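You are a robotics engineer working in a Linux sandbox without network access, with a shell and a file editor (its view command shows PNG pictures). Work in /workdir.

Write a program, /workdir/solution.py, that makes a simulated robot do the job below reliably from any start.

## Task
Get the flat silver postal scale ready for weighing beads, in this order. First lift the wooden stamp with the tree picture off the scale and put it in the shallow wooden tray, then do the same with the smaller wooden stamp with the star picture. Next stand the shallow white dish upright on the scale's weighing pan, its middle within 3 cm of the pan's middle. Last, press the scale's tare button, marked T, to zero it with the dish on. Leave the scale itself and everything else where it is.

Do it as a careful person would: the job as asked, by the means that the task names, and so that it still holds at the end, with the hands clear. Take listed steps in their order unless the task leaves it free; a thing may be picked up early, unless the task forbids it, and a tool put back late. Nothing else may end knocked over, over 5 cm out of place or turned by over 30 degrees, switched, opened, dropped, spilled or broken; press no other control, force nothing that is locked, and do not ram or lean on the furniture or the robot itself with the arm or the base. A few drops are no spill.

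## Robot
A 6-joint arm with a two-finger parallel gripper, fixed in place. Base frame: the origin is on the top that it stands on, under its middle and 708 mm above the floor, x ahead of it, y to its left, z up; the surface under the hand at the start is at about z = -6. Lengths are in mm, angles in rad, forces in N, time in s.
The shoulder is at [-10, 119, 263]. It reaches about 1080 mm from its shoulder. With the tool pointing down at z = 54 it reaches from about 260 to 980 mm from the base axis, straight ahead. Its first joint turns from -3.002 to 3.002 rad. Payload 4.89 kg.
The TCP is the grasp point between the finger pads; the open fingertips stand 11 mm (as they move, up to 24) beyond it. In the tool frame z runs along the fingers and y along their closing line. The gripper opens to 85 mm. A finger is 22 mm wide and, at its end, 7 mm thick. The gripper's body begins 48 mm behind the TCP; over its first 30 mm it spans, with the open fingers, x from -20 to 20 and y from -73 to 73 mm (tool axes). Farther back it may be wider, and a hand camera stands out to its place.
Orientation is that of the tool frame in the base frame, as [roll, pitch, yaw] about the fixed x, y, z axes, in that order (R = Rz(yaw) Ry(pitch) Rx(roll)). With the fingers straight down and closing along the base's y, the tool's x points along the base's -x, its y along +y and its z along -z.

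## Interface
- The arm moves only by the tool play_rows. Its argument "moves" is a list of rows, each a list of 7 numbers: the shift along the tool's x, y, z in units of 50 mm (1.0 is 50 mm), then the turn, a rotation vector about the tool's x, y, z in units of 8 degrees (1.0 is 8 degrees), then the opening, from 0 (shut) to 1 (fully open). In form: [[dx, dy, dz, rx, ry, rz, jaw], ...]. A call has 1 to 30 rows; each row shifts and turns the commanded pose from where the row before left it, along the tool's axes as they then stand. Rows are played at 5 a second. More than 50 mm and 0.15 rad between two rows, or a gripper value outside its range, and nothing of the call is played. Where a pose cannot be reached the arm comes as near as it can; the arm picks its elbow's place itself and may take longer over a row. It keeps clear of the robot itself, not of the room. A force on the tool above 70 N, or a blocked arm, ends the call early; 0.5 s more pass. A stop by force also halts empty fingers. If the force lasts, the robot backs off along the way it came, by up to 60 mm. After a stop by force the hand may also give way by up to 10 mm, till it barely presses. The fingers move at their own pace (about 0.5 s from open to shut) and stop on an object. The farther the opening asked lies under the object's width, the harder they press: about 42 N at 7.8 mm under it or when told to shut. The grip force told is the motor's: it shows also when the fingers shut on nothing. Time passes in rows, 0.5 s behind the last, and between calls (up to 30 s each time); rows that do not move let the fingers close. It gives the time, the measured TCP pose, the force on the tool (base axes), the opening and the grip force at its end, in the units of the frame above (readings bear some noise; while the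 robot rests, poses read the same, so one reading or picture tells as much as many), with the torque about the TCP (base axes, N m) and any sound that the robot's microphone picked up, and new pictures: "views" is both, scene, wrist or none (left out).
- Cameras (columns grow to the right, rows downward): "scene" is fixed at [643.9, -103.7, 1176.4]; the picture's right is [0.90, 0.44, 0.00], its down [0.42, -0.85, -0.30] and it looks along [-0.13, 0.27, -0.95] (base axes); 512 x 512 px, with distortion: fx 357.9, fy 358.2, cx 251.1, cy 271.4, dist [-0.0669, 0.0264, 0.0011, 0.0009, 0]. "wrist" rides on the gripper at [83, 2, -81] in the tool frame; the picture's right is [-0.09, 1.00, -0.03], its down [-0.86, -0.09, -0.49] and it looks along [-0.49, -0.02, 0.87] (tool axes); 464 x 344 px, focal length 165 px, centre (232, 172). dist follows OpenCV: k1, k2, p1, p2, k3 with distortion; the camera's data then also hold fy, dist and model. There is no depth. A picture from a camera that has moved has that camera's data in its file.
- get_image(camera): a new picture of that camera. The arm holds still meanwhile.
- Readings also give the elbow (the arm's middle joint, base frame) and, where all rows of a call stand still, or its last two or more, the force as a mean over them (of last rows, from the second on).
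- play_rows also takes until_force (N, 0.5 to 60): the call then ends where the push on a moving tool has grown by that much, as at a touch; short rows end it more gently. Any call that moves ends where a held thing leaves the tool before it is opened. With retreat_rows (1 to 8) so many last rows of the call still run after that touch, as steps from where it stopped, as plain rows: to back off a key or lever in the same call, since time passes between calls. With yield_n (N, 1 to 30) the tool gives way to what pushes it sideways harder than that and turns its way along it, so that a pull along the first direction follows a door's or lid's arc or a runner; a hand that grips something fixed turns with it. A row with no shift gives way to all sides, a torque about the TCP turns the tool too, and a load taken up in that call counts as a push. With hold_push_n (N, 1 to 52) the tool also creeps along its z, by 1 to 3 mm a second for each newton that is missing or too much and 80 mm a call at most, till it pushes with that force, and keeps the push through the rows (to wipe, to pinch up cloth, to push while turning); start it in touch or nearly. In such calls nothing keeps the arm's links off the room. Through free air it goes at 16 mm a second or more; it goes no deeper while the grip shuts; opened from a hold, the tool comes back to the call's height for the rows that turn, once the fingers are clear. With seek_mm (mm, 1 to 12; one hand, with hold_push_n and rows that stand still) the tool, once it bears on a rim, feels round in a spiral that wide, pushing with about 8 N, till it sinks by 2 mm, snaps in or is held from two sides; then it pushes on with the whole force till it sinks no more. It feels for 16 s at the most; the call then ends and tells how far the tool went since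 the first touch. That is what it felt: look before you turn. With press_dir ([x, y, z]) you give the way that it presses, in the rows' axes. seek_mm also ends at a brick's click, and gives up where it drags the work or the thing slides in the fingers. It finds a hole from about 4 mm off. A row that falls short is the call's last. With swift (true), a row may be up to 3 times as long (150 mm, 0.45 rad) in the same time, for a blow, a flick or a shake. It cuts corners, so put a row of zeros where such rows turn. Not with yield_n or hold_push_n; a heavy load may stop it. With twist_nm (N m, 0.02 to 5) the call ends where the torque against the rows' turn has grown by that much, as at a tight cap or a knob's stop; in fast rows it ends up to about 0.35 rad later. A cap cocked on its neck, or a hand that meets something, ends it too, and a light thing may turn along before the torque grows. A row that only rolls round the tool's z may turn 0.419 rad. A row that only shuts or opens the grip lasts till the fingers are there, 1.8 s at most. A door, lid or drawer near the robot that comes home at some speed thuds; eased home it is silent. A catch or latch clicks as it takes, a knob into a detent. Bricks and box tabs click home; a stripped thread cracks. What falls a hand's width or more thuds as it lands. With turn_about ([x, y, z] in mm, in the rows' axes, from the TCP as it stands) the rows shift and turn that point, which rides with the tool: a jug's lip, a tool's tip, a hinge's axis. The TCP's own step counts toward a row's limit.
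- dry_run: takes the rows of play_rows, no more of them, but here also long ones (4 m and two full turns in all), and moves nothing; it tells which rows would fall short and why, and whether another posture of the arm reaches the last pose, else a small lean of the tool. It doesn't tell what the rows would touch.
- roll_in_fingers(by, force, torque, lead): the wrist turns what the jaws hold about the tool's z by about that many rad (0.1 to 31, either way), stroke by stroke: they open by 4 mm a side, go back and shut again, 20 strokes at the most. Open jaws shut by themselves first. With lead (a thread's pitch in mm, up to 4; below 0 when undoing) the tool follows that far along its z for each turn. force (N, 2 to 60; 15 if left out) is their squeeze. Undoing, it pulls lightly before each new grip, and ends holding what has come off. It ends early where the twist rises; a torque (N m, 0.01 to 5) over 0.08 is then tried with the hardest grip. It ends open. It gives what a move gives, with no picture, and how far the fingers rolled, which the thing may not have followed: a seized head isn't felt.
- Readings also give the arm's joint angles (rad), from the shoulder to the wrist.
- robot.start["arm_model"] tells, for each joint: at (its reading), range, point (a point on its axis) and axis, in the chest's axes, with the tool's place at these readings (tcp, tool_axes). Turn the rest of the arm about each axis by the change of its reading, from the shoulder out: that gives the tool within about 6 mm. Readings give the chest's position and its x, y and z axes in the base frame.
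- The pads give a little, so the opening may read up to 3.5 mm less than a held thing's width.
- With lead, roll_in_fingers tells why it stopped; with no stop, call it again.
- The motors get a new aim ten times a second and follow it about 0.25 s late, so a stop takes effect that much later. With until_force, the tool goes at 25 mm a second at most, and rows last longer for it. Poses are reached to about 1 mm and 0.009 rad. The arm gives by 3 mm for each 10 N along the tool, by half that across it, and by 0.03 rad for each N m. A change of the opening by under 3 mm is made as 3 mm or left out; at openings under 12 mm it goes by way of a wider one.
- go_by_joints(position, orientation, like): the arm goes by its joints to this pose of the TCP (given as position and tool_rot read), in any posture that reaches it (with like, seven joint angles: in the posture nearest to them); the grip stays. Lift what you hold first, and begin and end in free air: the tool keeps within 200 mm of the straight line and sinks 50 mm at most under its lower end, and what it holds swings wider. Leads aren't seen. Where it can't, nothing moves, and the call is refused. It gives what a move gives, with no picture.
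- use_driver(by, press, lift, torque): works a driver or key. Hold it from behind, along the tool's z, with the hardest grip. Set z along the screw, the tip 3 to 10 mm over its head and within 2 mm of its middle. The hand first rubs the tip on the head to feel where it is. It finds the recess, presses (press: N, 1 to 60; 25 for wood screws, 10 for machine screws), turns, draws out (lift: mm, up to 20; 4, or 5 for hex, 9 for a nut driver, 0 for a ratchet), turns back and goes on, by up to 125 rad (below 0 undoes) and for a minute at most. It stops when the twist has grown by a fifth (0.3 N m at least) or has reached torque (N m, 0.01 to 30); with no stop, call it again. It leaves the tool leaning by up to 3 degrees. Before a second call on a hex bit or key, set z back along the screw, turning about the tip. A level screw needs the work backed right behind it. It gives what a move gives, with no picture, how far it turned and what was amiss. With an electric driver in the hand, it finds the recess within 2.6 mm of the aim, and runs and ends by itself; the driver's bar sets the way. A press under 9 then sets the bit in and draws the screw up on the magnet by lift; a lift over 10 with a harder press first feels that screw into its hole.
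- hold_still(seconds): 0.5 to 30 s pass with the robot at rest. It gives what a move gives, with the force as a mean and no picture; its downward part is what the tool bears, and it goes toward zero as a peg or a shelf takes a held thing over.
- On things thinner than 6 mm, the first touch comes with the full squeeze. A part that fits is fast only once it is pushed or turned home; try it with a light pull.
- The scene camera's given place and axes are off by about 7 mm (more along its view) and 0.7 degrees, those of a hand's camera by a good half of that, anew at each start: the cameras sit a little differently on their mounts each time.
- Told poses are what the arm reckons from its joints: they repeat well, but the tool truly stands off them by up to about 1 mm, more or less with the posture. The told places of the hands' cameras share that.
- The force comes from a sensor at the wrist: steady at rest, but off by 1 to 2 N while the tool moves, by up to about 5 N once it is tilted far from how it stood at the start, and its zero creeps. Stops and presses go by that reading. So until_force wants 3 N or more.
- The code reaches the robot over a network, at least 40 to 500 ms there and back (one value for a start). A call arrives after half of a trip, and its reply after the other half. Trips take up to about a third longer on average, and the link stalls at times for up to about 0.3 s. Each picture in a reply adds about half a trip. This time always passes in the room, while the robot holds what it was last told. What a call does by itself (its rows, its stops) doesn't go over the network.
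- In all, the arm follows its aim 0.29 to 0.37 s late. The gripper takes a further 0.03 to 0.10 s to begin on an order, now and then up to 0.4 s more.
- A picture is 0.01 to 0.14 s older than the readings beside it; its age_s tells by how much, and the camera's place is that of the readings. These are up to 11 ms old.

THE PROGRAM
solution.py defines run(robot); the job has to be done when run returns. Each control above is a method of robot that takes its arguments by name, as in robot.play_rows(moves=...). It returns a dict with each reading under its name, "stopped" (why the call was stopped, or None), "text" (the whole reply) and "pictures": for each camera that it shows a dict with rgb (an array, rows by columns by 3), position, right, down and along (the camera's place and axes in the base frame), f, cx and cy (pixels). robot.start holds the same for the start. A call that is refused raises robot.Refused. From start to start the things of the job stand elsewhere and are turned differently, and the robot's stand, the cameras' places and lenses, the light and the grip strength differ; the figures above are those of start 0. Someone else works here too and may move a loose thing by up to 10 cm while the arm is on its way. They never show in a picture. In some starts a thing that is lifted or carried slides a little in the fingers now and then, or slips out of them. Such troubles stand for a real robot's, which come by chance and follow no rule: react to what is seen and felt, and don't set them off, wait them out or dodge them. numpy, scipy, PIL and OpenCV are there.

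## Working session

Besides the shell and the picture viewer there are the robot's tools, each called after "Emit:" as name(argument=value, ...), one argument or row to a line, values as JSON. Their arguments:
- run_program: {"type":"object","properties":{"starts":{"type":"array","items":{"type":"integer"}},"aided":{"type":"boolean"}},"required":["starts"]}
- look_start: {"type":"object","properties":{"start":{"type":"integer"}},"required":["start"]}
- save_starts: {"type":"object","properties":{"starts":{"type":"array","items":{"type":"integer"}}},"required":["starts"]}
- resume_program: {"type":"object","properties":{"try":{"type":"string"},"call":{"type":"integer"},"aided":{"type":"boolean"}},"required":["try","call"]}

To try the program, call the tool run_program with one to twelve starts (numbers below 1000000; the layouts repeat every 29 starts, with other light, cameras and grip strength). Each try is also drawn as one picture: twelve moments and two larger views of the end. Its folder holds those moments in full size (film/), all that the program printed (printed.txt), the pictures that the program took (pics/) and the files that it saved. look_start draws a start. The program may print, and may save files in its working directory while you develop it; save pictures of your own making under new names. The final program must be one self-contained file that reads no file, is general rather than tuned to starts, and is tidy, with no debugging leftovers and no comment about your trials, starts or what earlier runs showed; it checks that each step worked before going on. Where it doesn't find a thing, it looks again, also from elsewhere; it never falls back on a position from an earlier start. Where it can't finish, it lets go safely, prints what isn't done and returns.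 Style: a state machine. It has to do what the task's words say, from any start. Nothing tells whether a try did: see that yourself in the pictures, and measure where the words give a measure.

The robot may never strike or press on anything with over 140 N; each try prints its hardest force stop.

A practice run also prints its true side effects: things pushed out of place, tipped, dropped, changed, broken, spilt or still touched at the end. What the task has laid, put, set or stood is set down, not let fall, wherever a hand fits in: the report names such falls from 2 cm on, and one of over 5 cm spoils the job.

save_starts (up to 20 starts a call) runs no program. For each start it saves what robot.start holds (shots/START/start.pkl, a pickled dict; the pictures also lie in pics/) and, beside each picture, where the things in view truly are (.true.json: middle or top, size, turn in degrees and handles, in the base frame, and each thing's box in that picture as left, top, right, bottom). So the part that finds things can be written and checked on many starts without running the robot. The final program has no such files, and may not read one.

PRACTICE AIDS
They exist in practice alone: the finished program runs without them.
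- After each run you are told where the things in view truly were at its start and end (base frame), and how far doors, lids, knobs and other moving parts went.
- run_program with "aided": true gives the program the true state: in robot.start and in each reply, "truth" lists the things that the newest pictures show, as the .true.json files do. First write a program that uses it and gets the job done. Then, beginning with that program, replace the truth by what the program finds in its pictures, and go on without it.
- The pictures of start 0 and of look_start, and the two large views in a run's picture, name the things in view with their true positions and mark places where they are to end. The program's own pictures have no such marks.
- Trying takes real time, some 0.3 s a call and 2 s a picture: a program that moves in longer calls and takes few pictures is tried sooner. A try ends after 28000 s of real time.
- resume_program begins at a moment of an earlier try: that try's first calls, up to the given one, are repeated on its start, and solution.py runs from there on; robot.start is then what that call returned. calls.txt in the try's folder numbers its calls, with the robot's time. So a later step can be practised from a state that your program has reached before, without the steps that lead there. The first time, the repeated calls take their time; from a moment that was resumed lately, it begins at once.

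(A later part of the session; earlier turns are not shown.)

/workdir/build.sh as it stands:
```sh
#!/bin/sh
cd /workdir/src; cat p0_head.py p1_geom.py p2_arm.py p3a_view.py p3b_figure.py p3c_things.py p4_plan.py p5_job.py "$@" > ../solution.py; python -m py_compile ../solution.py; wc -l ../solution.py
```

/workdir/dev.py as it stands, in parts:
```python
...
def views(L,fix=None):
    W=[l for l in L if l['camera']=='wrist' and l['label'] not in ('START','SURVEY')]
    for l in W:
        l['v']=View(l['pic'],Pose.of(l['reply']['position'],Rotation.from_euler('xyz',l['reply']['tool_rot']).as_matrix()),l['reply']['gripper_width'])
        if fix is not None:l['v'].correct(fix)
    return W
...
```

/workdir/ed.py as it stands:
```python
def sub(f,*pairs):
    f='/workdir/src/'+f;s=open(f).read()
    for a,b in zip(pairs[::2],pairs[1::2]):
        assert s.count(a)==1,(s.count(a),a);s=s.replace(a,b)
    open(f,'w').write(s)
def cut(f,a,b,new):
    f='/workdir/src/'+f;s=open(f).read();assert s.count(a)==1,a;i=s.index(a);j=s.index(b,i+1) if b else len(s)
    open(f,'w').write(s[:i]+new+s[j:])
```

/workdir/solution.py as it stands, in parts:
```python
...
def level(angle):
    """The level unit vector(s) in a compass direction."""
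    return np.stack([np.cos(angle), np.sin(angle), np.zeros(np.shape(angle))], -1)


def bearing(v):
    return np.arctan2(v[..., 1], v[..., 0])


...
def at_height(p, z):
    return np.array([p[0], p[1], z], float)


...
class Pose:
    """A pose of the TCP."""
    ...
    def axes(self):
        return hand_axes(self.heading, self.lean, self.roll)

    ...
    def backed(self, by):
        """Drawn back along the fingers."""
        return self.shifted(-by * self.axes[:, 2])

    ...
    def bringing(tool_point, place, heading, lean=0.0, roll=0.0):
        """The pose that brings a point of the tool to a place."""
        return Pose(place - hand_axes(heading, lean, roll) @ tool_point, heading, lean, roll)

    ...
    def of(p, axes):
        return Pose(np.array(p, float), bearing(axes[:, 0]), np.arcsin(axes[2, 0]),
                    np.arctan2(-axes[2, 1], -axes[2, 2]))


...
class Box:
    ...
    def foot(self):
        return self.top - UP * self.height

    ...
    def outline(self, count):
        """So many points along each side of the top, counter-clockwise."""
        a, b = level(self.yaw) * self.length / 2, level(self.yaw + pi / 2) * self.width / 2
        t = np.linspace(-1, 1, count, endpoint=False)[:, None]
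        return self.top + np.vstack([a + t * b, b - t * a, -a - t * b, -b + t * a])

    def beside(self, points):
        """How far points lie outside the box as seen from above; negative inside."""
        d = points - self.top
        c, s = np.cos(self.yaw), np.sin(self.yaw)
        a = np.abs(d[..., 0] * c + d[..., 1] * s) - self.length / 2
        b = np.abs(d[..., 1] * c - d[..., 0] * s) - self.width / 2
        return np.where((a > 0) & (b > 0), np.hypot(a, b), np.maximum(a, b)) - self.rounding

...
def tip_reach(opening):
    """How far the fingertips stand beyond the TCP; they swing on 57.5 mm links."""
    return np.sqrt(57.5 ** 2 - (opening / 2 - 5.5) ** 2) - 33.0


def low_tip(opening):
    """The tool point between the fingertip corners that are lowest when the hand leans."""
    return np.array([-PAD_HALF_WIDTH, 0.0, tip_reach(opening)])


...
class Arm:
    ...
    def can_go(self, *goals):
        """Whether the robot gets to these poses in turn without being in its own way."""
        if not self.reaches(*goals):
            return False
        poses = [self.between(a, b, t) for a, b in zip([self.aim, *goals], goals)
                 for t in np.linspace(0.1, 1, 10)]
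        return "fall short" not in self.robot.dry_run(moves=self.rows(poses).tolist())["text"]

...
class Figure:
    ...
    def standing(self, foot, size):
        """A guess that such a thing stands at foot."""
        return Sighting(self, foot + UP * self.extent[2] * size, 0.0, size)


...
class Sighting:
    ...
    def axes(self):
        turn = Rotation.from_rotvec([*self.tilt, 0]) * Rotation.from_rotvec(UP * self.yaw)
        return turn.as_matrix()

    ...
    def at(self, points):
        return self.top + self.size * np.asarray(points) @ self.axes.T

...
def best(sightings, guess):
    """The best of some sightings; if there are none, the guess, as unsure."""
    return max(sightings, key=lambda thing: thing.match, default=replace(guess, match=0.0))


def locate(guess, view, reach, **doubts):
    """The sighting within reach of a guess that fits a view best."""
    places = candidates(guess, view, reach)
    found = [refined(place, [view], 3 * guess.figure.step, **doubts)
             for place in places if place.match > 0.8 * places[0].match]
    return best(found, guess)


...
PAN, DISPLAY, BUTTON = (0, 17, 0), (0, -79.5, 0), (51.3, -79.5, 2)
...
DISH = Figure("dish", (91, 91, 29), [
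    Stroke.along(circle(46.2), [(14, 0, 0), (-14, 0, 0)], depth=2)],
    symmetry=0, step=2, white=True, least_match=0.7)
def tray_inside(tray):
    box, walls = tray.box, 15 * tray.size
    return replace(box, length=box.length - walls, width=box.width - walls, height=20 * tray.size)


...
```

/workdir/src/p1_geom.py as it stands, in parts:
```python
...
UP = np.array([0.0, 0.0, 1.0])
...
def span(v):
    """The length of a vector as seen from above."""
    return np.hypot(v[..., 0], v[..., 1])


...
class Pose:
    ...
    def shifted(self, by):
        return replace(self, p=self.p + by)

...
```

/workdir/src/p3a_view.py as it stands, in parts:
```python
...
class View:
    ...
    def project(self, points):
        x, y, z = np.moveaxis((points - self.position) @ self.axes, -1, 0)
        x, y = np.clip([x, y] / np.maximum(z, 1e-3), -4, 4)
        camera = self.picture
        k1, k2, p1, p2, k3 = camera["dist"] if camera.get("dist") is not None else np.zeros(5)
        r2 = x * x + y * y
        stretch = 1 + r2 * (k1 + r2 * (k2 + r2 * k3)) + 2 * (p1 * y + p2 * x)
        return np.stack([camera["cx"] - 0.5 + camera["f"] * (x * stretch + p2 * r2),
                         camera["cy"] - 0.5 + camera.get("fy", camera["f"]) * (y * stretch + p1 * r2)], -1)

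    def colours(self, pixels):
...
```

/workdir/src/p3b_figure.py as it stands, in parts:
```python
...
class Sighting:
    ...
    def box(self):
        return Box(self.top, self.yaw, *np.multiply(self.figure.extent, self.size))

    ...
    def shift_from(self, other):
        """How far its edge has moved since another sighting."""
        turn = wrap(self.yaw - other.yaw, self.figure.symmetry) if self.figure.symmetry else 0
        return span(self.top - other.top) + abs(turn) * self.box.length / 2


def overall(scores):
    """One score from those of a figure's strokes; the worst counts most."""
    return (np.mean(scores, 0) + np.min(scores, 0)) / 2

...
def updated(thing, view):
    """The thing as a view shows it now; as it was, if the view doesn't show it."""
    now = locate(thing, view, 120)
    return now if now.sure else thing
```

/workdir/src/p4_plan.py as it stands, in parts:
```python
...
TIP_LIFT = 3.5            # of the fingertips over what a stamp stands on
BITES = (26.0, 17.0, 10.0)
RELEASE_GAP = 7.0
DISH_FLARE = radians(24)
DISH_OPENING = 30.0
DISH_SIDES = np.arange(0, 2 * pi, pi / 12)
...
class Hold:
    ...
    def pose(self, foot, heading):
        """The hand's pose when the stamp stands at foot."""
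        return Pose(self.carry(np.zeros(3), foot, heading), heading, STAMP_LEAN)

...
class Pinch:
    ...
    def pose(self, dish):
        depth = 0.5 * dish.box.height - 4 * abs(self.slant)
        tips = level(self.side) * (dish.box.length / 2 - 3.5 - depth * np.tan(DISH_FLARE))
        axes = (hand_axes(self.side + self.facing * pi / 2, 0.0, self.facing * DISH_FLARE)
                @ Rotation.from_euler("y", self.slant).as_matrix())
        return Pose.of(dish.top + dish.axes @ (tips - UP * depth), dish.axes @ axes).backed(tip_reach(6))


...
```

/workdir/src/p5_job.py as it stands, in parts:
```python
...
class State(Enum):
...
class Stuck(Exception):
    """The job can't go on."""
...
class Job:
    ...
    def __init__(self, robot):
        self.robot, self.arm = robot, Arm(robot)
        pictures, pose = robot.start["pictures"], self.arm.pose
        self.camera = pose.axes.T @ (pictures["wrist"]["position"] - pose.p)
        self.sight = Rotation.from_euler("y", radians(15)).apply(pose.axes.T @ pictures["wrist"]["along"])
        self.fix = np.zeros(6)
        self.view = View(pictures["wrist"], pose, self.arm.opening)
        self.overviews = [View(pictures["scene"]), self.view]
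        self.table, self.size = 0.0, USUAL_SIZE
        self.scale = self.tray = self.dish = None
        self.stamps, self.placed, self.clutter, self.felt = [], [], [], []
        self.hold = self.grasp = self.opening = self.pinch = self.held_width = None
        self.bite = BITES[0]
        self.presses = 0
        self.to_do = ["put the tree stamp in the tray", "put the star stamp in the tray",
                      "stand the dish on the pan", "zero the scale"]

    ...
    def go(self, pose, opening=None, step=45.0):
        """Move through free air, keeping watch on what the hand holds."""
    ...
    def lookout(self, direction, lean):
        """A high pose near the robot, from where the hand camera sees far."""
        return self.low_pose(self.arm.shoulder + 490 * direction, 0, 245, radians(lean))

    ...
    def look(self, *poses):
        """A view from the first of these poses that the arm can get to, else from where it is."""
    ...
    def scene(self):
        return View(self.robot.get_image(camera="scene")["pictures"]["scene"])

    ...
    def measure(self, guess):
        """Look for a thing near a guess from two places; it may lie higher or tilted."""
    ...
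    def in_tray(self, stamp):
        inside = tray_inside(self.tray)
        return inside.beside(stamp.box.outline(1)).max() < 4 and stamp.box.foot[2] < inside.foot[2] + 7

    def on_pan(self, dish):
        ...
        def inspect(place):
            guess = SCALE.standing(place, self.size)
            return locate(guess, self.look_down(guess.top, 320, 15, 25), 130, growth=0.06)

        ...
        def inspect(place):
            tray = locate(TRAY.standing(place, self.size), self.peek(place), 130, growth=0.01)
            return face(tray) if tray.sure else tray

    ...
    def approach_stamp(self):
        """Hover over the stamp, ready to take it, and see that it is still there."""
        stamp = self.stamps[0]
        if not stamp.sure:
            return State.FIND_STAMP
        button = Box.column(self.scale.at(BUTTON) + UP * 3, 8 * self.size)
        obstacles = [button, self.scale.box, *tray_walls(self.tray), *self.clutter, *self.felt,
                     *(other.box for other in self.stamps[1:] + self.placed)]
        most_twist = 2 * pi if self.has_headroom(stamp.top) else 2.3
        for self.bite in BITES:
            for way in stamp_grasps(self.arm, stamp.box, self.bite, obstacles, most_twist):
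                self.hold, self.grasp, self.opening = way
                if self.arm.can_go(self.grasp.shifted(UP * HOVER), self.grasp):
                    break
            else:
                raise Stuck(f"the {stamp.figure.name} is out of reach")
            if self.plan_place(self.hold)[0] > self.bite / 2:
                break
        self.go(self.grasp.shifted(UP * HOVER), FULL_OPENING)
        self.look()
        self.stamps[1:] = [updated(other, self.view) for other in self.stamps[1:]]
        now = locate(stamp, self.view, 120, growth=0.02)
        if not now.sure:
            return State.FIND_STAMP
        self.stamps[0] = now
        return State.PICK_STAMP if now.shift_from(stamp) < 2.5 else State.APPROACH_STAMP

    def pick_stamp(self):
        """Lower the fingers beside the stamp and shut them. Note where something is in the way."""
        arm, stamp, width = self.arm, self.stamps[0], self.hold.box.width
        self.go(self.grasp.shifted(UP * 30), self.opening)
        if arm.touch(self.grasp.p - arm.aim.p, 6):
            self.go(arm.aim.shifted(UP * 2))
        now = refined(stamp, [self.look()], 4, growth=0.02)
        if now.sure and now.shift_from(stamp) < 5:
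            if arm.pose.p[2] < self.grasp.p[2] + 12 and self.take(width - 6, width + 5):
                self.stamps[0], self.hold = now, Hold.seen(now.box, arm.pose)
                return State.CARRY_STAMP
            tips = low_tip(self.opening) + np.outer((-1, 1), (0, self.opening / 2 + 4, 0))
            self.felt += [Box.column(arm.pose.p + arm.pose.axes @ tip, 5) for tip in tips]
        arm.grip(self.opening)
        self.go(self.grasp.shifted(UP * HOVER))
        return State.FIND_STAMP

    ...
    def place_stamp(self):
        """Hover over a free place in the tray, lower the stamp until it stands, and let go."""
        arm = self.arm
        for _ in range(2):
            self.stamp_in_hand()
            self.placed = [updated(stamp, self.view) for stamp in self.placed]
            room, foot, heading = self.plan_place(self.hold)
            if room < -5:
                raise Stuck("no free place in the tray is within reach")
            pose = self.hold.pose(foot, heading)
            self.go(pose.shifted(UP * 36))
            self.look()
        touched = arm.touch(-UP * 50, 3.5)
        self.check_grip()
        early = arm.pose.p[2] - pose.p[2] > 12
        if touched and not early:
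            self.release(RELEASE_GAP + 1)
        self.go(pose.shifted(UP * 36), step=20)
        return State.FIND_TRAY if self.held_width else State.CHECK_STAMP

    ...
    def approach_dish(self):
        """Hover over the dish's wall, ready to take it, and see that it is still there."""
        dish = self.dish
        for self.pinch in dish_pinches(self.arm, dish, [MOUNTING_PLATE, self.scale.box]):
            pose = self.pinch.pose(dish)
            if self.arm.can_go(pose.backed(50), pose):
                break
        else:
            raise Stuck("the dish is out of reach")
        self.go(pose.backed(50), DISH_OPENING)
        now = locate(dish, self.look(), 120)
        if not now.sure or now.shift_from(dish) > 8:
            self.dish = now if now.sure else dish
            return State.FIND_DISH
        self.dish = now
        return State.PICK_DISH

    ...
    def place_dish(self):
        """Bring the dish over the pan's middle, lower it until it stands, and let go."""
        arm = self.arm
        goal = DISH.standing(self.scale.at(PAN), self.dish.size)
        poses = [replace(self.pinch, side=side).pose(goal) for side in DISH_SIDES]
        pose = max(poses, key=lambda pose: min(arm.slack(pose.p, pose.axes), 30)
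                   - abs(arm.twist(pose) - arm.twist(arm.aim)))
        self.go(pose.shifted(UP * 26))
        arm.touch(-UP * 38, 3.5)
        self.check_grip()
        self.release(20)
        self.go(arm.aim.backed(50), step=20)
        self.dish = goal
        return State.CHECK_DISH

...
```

```bash
cd /workdir && python - <<'E'
import glob,re,collections,numpy as np
D=collections.defaultdict(list)
for f in sorted(glob.glob('runs/01[2-9]*/notes.txt')):
    st=None
    for l in open(f):
        if l[:1].isupper() and not l.startswith('INJ'): st=l.split()[0]
        m=re.match(r'\s+(=|#\d+) (\w+)\s+m([\d.]+) \S+ err (\S+) (\S+) (\S+)',l)
        if m:
            e=np.hypot(float(m[4]),float(m[5]))
            D[m[2],st,m[1]=='=',e<15].append((float(m[3]),f[5:8]+'_'+re.findall(r'start(\d+)',f)[0]))
for k in sorted(D):
    v=sorted(D[k]); 
    if k[3]: v=[x for x in v if x[0]>0]
    print(k,len(v),v[:4] if k[3] else v[::-1][:4], 'med',v[len(v)//2][0] if v else '')
E
```

```text
('dish', 'APPROACH_DISH', False, np.False_) 1 [(0.73, '013_21')] med 0.73
('dish', 'APPROACH_DISH', False, np.True_) 34 [(0.75, '013_23'), (0.76, '013_22'), (0.79, '019_17'), (0.8, '016_6')] med 0.9
('dish', 'CHECK_DISH', False, np.True_) 27 [(0.86, '014_50'), (0.87, '015_50'), (0.88, '014_10'), (0.9, '014_21')] med 0.96
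('dish', 'CHECK_DISH', True, np.True_) 27 [(0.82, '014_21'), (0.86, '014_50'), (0.87, '015_50'), (0.91, '014_10')] med 0.96
('dish', 'CHECK_ZERO', False, np.True_) 29 [(0.82, '015_50'), (0.85, '014_10'), (0.85, '014_50'), (0.85, '015_50')] med 0.94
('dish', 'FIND_DISH', False, np.False_) 45 [(0.99, '013_21'), (0.91, '013_21'), (0.81, '014_5'), (0.8, '019_27')] med 0.61
('dish', 'FIND_DISH', False, np.True_) 144 [(0.09, '014_5'), (0.09, '019_17'), (0.1, '014_15'), (0.19, '019_28')] med 0.92
('dish', 'FIND_DISH', True, np.False_) 1 [(0.78, '013_21')] med 0.78
('dish', 'FIND_DISH', True, np.True_) 34 [(0.79, '015_50'), (0.8, '014_50'), (0.83, '014_21'), (0.86, '013_20')] med 0.97
('scale', 'CHECK_DISH', False, np.True_) 27 [(0.7, '019_27'), (0.76, '019_24'), (0.77, '014_21'), (0.83, '014_25')] med 0.9
('scale', 'CHECK_ZERO', False, np.True_) 29 [(0.67, '015_50'), (0.73, '019_27'), (0.74, '019_24'), (0.78, '014_21')] med 0.89
('scale', 'FIND_SCALE', False, np.True_) 40 [(0.76, '013_4'), (0.76, '016_11'), (0.77, '016_3'), (0.79, '014_10')] med 0.85
('scale', 'FIND_SCALE', True, np.True_) 40 [(0.79, '013_19'), (0.79, '014_10'), (0.79, '014_25'), (0.8, '013_21')] med 0.84
('star', 'APPROACH_STAMP', False, np.False_) 18 [(0.51, '016_3'), (0.49, '016_11'), (0.47, '016_6'), (0.46, '014_10')] med 0.32
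('star', 'APPROACH_STAMP', False, np.True_) 66 [(0.38, '019_27'), (0.8, '014_50'), (0.8, '015_50'), (0.84, '019_27')] med 0.92
('star', 'CHECK_STAMP', False, np.True_) 27 [(0.87, '014_8'), (0.88, '013_19'), (0.89, '014_15'), (0.89, '014_25')] med 0.91
('star', 'FIND_SCALE', False, np.True_) 80 [(0.82, '014_1'), (0.82, '014_10'), (0.83, '015_1'), (0.84, '012_2')] med 0.91
('star', 'FIND_STAMP', False, np.False_) 97 [(0.72, '016_6'), (0.71, '016_6'), (0.58, '018_14'), (0.58, '016_6')] med 0.28
('star', 'FIND_STAMP', False, np.True_) 51 [(0.14, '019_26'), (0.29, '019_26'), (0.3, '019_26'), (0.31, '019_26')] med 0.87
('star', 'FIND_STAMP', True, np.True_) 10 [(0.86, '019_17'), (0.87, '019_27'), (0.88, '018_14'), (0.88, '019_28')] med 0.9
('star', 'PLACE_STAMP', False, np.True_) 114 [(0.82, '014_25'), (0.82, '014_25'), (0.83, '019_27'), (0.83, '019_27')] med 0.88
('tray', 'CARRY_STAMP', False, np.True_) 66 [(0.92, '016_13'), (0.92, '016_13'), (0.93, '013_18'), (0.94, '016_13')] med 0.99
('tray', 'FIND_TRAY', False, np.False_) 6 [(0.79, '014_1'), (0.78, '014_1'), (0.75, '015_1'), (0.74, '013_18')] med 0.75
('tray', 'FIND_TRAY', False, np.True_) 80 [(0.95, '014_15'), (0.96, '013_20'), (0.97, '013_20'), (0.97, '013_23')] med 1.0
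('tray', 'FIND_TRAY', True, np.True_) 40 [(0.92, '013_18'), (0.93, '014_5'), (0.93, '016_6'), (0.94, '013_21')] med 0.97
('tree', 'APPROACH_STAMP', False, np.True_) 59 [(0.49, '016_11'), (0.86, '014_50'), (0.87, '015_50'), (0.88, '019_27')] med 0.94
('tree', 'CHECK_STAMP', False, np.True_) 32 [(0.86, '014_50'), (0.87, '014_25'), (0.87, '015_50'), (0.89, '019_27')] med 0.94
('tree', 'FIND_SCALE', False, np.True_) 80 [(0.8, '014_50'), (0.8, '015_50'), (0.81, '016_9'), (0.82, '015_50')] med 0.9
('tree', 'FIND_STAMP', False, np.False_) 18 [(0.47, '016_6'), (0.43, '016_6'), (0.42, '016_6'), (0.42, '016_6')] med 0.21
('tree', 'FIND_STAMP', False, np.True_) 98 [(0.78, '019_27'), (0.79, '019_27'), (0.82, '018_14'), (0.82, '019_24')] med 0.89
('tree', 'FIND_STAMP', True, np.True_) 23 [(0.81, '019_27'), (0.85, '019_24'), (0.85, '019_28'), (0.86, '018_14')] med 0.89
('tree', 'PLACE_STAMP', False, np.False_) 2 [(0.43, '014_8'), (0.4, '014_5')] med 0.43
('tree', 'PLACE_STAMP', False, np.True_) 190 [(0.68, '014_50'), (0.69, '015_50'), (0.7, '014_25'), (0.73, '013_21')] med 0.92
```

```bash
cd /workdir && for f in runs/01[3-9]*/notes.txt; do awk '/^FIND_DISH/{if(!d){s=1;d=1;next}} s&&/^[A-Z]/{s=0} s{if(n++<1) printf "%s ", $3}' $f; done; echo; python - <<'E'
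from ed import *
sub('p3b_figure.py','''        return span(self.top - other.top) + abs(turn) * self.box.length / 2
''','''        return span(self.top - other.top) + abs(turn) * self.box.length / 2

    def confirms(self, other, within):
        """Whether it bears out another sighting, which takes less than to find a thing anew."""
        return self.match > 0.8 * self.figure.least_match and self.shift_from(other) < within
''')
sub('p5_job.py','''        if not now.sure:
            return State.FIND_STAMP
        self.stamps[0] = now
        return State.PICK_STAMP if now.shift_from(stamp) < 2.5 else State.APPROACH_STAMP
''','''        if now.confirms(stamp, 2.5):
            self.stamps[0] = now
            return State.PICK_STAMP
        if now.sure:
            self.stamps[0] = now
            return State.APPROACH_STAMP
        return State.FIND_STAMP
''','''        if now.sure and now.shift_from(stamp) < 5:''','''        if now.confirms(stamp, 5):''',
'''        if not now.sure or now.shift_from(dish) > 8:''','''        if not now.confirms(dish, 8):''',
'''        self.go(pose.shifted(UP * 26))
''','''        self.go(pose.shifted(UP * 26))
        scale = updated(self.scale, self.look())
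        if scale.shift_from(self.scale) > 10:
            self.scale = scale
            return State.PLACE_DISH
''')
E
./build.sh; awk 'length>100{print FILENAME": "FNR": "$0}' src/p0* src/p1* src/p2* src/p3[abc]* src/p4* src/p5_job.py
```

```text
m0.98 m0.94 m0.64 m0.16 m0.98 m1.00 m1.00 m1.00 m0.99 m0.89 m0.98 m0.62 m0.98 m1.00 m0.90 m1.00 m0.99 m0.86 m0.98 m0.95 m0.97 m0.92 m1.00 m0.46 m1.00 m0.91 
1437 ../solution.py
src/p3a_view.py: 57:                          camera["cy"] - 0.5 + camera.get("fy", camera["f"]) * (y * stretch + p1 * r2)], -1)
src/p3a_view.py: 92:     corners = cv2.goodFeaturesToTrack(first, 120, 0.03, 6, mask=shared.astype(np.uint8), blockSize=9)
src/p4_plan.py: 131:         return Pose.of(dish.top + dish.axes @ (tips - UP * depth), dish.axes @ axes).backed(tip_reach(6))
src/p5_job.py: 45:         self.sight = Rotation.from_euler("y", radians(15)).apply(pose.axes.T @ pictures["wrist"]["along"])
src/p5_job.py: 166:                 self.overviews = [self.look(self.lookout(level(radians(azimuth)), 25)), self.scene()]
src/p5_job.py: 175:                     if len(tried) < 4 and all(span(place.top - other) > guess.box.width for other in tried):
src/p5_job.py: 184:         return inside.beside(stamp.box.outline(1)).max() < 4 and stamp.box.foot[2] < inside.foot[2] + 7
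src/p5_job.py: 211:             found = [locate(figure.standing(scale.top, scale.size), view, 120) for view in views[-2:]]
src/p5_job.py: 377:         dish = self.dish and self.measure(DISH.standing(at_height(self.dish.top, self.table), self.size))
src/p5_job.py: 409:                 self.go(arm.aim.shifted(level(bearing(self.scale.top - dish.top)) * 1.4 * under_plate))
src/p5_job.py: 452:             pose = Pose.bringing(low_tip(0), self.scale.at(BUTTON), arm.aim.heading + turn, radians(10))
```

```bash
cd /workdir && for f in runs/01[3-9]*/notes.txt; do awk -v f=$f '/^FIND_DISH/{if(!d){s=1;d=1;next}} s&&/^[A-Z]/{s=0} s{if(n==0&&$3<"m0.8"){p=1;print f} if(p&&n<5) print; n++}' $f; done
```

```text
runs/013_start20/notes.txt
   #23 dish m0.64 t4/0 err 659.3 -337.1 -1.3 y-0.0 k0.998
   #23 dish m0.61 t2/0 err 628.0 -337.1 18.9 y0.0 k0.999
   #23 dish m0.58 t11/0 err 699.8 -341.6 -0.0 y-0.0 k0.998
   #23 dish m0.55 t2/0 err 679.6 -343.9 12.5 y0.0 k0.998
   #25 dish m0.96 t3/0 err -2.9 -0.6 -2.0 y0.0 k0.998
runs/013_start21/notes.txt
   #23 dish m0.16 t1/0 err 32.1 980.8 -1.4 y-0.0 k0.998
   #23 dish m0.99 t4/0 err 47.6 1098.5 20.6 y0.0 k0.998
   #23 dish m0.61 t7/0 err 56.8 1087.3 11.8 y0.0 k0.999
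   #23 dish m0.91 t2/0 err 41.9 1064.4 25.6 y-0.0 k0.999
 = dish m0.78 t0/0 err 44.0 1084.7 28.9 y0.0 k1.013
runs/014_start21/notes.txt
   #22 dish m0.62 t0/0 err 321.9 -287.0 -0.0 y0.0 k0.996
   #23 dish m0.92 t0/0 err 0.2 0.4 0.1 y-0.0 k0.996
   #25 dish m0.88 t3/0 err -0.0 -0.9 -0.4 y-0.0 k0.996
   #25 dish m0.70 t10/0 err 8.7 -12.0 15.4 y-0.0 k0.996
   #25 dish m0.72 t2/0 err 0.3 1.3 -0.7 y0.0 k0.996
runs/019_start24/notes.txt
   #33 dish m0.46 t0/0 err 265.6 296.7 -1.4 y-0.0 k0.995
   #34 dish m0.97 t0/0 err 0.8 0.1 -1.1 y-0.0 k0.995
   #36 dish m1.00 t1/0 err 0.2 -0.6 -1.1 y0.0 k0.995
   #36 dish m0.75 t12/0 err 19.2 3.1 17.1 y0.0 k0.995
   #36 dish m1.00 t4/0 err 0.8 -0.5 -1.7 y-0.0 k0.995
```

```bash
cd /workdir && python - <<'E'
from ed import *
sub('p3a_view.py','''        return np.stack([camera["cx"] - 0.5 + camera["f"] * (x * stretch + p2 * r2),
                         camera["cy"] - 0.5 + camera.get("fy", camera["f"]) * (y * stretch + p1 * r2)], -1)
''','''        fx, fy = camera["f"], camera.get("fy", camera["f"])
        return np.stack([camera["cx"] - 0.5 + fx * (x * stretch + p2 * r2),
                         camera["cy"] - 0.5 + fy * (y * stretch + p1 * r2)], -1)
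''','''    corners = cv2.goodFeaturesToTrack(first, 120, 0.03, 6, mask=shared.astype(np.uint8), blockSize=9)''',
'''    corners = cv2.goodFeaturesToTrack(first, 120, 0.03, 6, mask=np.uint8(shared), blockSize=9)''')
sub('p4_plan.py','''        return Pose.of(dish.top + dish.axes @ (tips - UP * depth), dish.axes @ axes).backed(tip_reach(6))''',
'''        pose = Pose.of(dish.top + dish.axes @ (tips - UP * depth), dish.axes @ axes)
        return pose.backed(tip_reach(6))''',
'''BITES = (26.0, 17.0, 10.0)
RELEASE_GAP = 7.0
DISH_FLARE = radians(24)
''','''BITES = (26, 17, 10)      # how far the fingertips reach in; less of it adds to the arm's reach
RELEASE_GAP = 7.0
DISH_FLARE = radians(24)  # of its wall
''')
sub('p5_job.py','''        self.sight = Rotation.from_euler("y", radians(15)).apply(pose.axes.T @ pictures["wrist"]["along"])
        self.fix = np.zeros(6)
''','''        past_fingers = Rotation.from_euler("y", radians(15))
        self.sight = past_fingers.apply(pose.axes.T @ pictures["wrist"]["along"])
        self.fix = np.zeros(6)  # of the hand camera on its mount
''',
'''                self.overviews = [self.look(self.lookout(level(radians(azimuth)), 25)), self.scene()]
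''','''                self.look(self.lookout(level(radians(azimuth)), 25))
                self.overviews = [self.view, self.scene()]
''',
'''                    if len(tried) < 4 and all(span(place.top - other) > guess.box.width for other in tried):
''','''                    untried = all(span(place.top - other) > guess.box.width for other in tried)
                    if untried and len(tried) < 4:
''',
'''        inside = tray_inside(self.tray)
        return inside.beside(stamp.box.outline(1)).max() < 4 and stamp.box.foot[2] < inside.foot[2] + 7
''','''        inside, box = tray_inside(self.tray), stamp.box
        return inside.beside(box.outline(1)).max() < 4 and box.foot[2] < inside.foot[2] + 7
''',
'''            found = [locate(figure.standing(scale.top, scale.size), view, 120) for view in views[-2:]]
            self.stamps.append(best(found, found[0]))
''','''            guess = figure.standing(scale.top, scale.size)
            self.stamps.append(best([locate(guess, view, 120) for view in views[-2:]], guess))
''',
'''        dish = self.dish and self.measure(DISH.standing(at_height(self.dish.top, self.table), self.size))
''','''        dish = self.dish
        if dish:
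            dish = self.measure(DISH.standing(at_height(dish.top, self.table), self.size))
''',
'''                self.go(arm.aim.shifted(level(bearing(self.scale.top - dish.top)) * 1.4 * under_plate))
''','''                way_out = level(bearing(self.scale.top - dish.top))
                self.go(arm.aim.shifted(way_out * 1.4 * under_plate))
''',
'''        arm = self.arm
        if self.presses ==''','''        arm, button = self.arm, self.scale.at(BUTTON)
        if self.presses ==''',
'''            pose = Pose.bringing(low_tip(0), self.scale.at(BUTTON), arm.aim.heading + turn, radians(10))
            if arm.can_go(pose.shifted(UP * 50), pose):
                break
''','''            pose = Pose.bringing(low_tip(0), button, arm.aim.heading + turn, radians(10))
            if arm.can_go(pose.shifted(UP * 50), pose):
                break
        else:
            raise Stuck("the tare button is out of reach")
''',
'''        self.stamps, self.placed, self.clutter, self.felt = [], [], [], []
''','''        self.stamps, self.placed = [], []  # still to be moved, and already in the tray
        self.clutter, self.felt = [], []   # obstacles seen at the tray, and met by the fingers
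''')
E
./build.sh; awk 'length>100' solution.py; python - <<'E'
import ast,collections,builtins,inspect
src=open('/workdir/solution.py').read();t=ast.parse(src)
use=collections.Counter([n.id for n in ast.walk(t) if isinstance(n,ast.Name) and isinstance(n.ctx,ast.Load)]+[n.attr for n in ast.walk(t) if isinstance(n,ast.Attribute) and isinstance(n.ctx,ast.Load)])
defs=[n.name for n in ast.walk(t) if isinstance(n,(ast.FunctionDef,ast.ClassDef))]+[n.id for n in ast.walk(t) if isinstance(n,ast.Name) and isinstance(n.ctx,ast.Store)]+[n.attr for n in ast.walk(t) if isinstance(n,ast.Attribute) and isinstance(n.ctx,ast.Store)]+[a.asname or a.name for n in ast.walk(t) if isinstance(n,(ast.Import,ast.ImportFrom)) for a in n.names]+[n.arg for n in ast.walk(t) if isinstance(n,ast.arg)]
print('unused',sorted({d for d in defs if not use[d]}))
print('undefined',{n.id for n in ast.walk(t) if isinstance(n,ast.Name)}-set(defs)-set(dir(builtins)))
G={'__name__':'__main__'};exec(src,G)
meth=collections.defaultdict(list)
for c in G.values():
    if inspect.isclass(c) and c.__name__ in defs and c.__module__=='__main__':
        for k,f in vars(c).items():
            if inspect.isfunction(f): meth[k].append((f,1))
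            elif isinstance(f,staticmethod): meth[k].append((f.__func__,0))
for n in ast.walk(t):
    if isinstance(n,ast.Call) and not any(isinstance(a,ast.Starred) for a in n.args) and all(k.arg for k in n.keywords):
        c=[(G[n.func.id],0)] if isinstance(n.func,ast.Name) and inspect.isfunction(G.get(n.func.id)) else meth.get(n.func.attr,[]) if isinstance(n.func,ast.Attribute) else []
        ok=not c
        for f,e in c:
            try: inspect.signature(f).bind(*[0]*(len(n.args)+e),**{k.arg:0 for k in n.keywords});ok=True
            except TypeError: pass
        if not ok: print('BAD',n.lineno,ast.unparse(n))
E
```

```text
1448 ../solution.py
unused ['_', '__init__', 'approach_dish', 'approach_stamp', 'carry_stamp', 'check_dish', 'check_stamp', 'check_zero', 'find_dish', 'find_scale', 'find_stamp', 'find_tray', 'pick_dish', 'pick_stamp', 'place_dish', 'place_stamp', 'press_tare', 'run']
undefined {'trouble'}
BAD 584 np.add.at(kernel, (rows, cols), np.exp(1j * angles) / len(angles))
```

Emit:
run_program(
  starts=[1001],
)

```text
start 1001: the program ran to its end; ended at 169 s after 102 calls; force stops 0; side effects: none; picture: runs/020_start1001/film.png
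truly, at the start (base frame, mm): tree stamp middle [448.0, 32.0, 31.0], turned 14.0 degrees; wooden stamp tray top [799.0, 808.0, 6.0], turned -77.0 degrees; star stamp middle [532.0, 116.0, 31.0], turned 175.0 degrees; bead dish middle [341.0, 18.0, 16.0], turned -95.0 degrees; postal scale pan top [498.0, 89.0, 19.0], turned 8.0 degrees; postal scale tare button middle [571.0, -13.0, 20.0], slid to -0.0 (shut 0.0, open 2.0); postal scale middle [500.0, 70.0, 9.0], turned 8.0 degrees; brown chipboard tag middle [557.0, 351.0, 0.0], turned 30.0 degrees; joy stamp middle [353.0, 453.0, 19.0], turned -59.0 degrees; cream chipboard tag middle [715.0, 401.0, 0.0], turned 20.0 degrees; red ink pad lid middle [545.0, 507.0, 15.0], turned -3.0 degrees; red ink pad middle [545.0, 507.0, 8.0], turned -3.0 degrees; humbug stamp middle [304.0, 483.0, 16.0], turned -109.0 degrees; ink mixing tile middle [845.0, 240.0, 3.0], turned 25.0 degrees
truly, at the end (base frame, mm): tree stamp middle [772.0, 781.0, 19.0], turned -35.0 degrees; wooden stamp tray top [799.0, 808.0, 6.0], turned -77.0 degrees; star stamp middle [780.0, 699.0, 19.0], turned 165.0 degrees; bead dish middle [499.0, 87.0, 35.0], turned -63.0 degrees; postal scale pan top [498.0, 89.0, 19.0], turned 8.0 degrees; postal scale tare button middle [571.0, -13.0, 20.0], slid to -0.0 (shut 0.0, open 2.0); postal scale middle [500.0, 70.0, 9.0], turned 8.0 degrees; brown chipboard tag middle [557.0, 351.0, 0.0], turned 30.0 degrees; ink mixing tile middle [845.0, 240.0, 3.0], turned 25.0 degrees; cream chipboard tag middle [715.0, 401.0, 0.0], turned 20.0 degrees
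truly, parts that move: postal scale tare button slides from 0 (shut) to 2 (open) mm: -0 at the start, -0 to 2.1 on the way, -0 at the end; video light switch turns from -12 (shut) to 12 (open) degrees: 12 at the start, 12 to 12 on the way, 12 at the end
The stamps are in the tray, the dish is on the pan and the scale reads zero.
```

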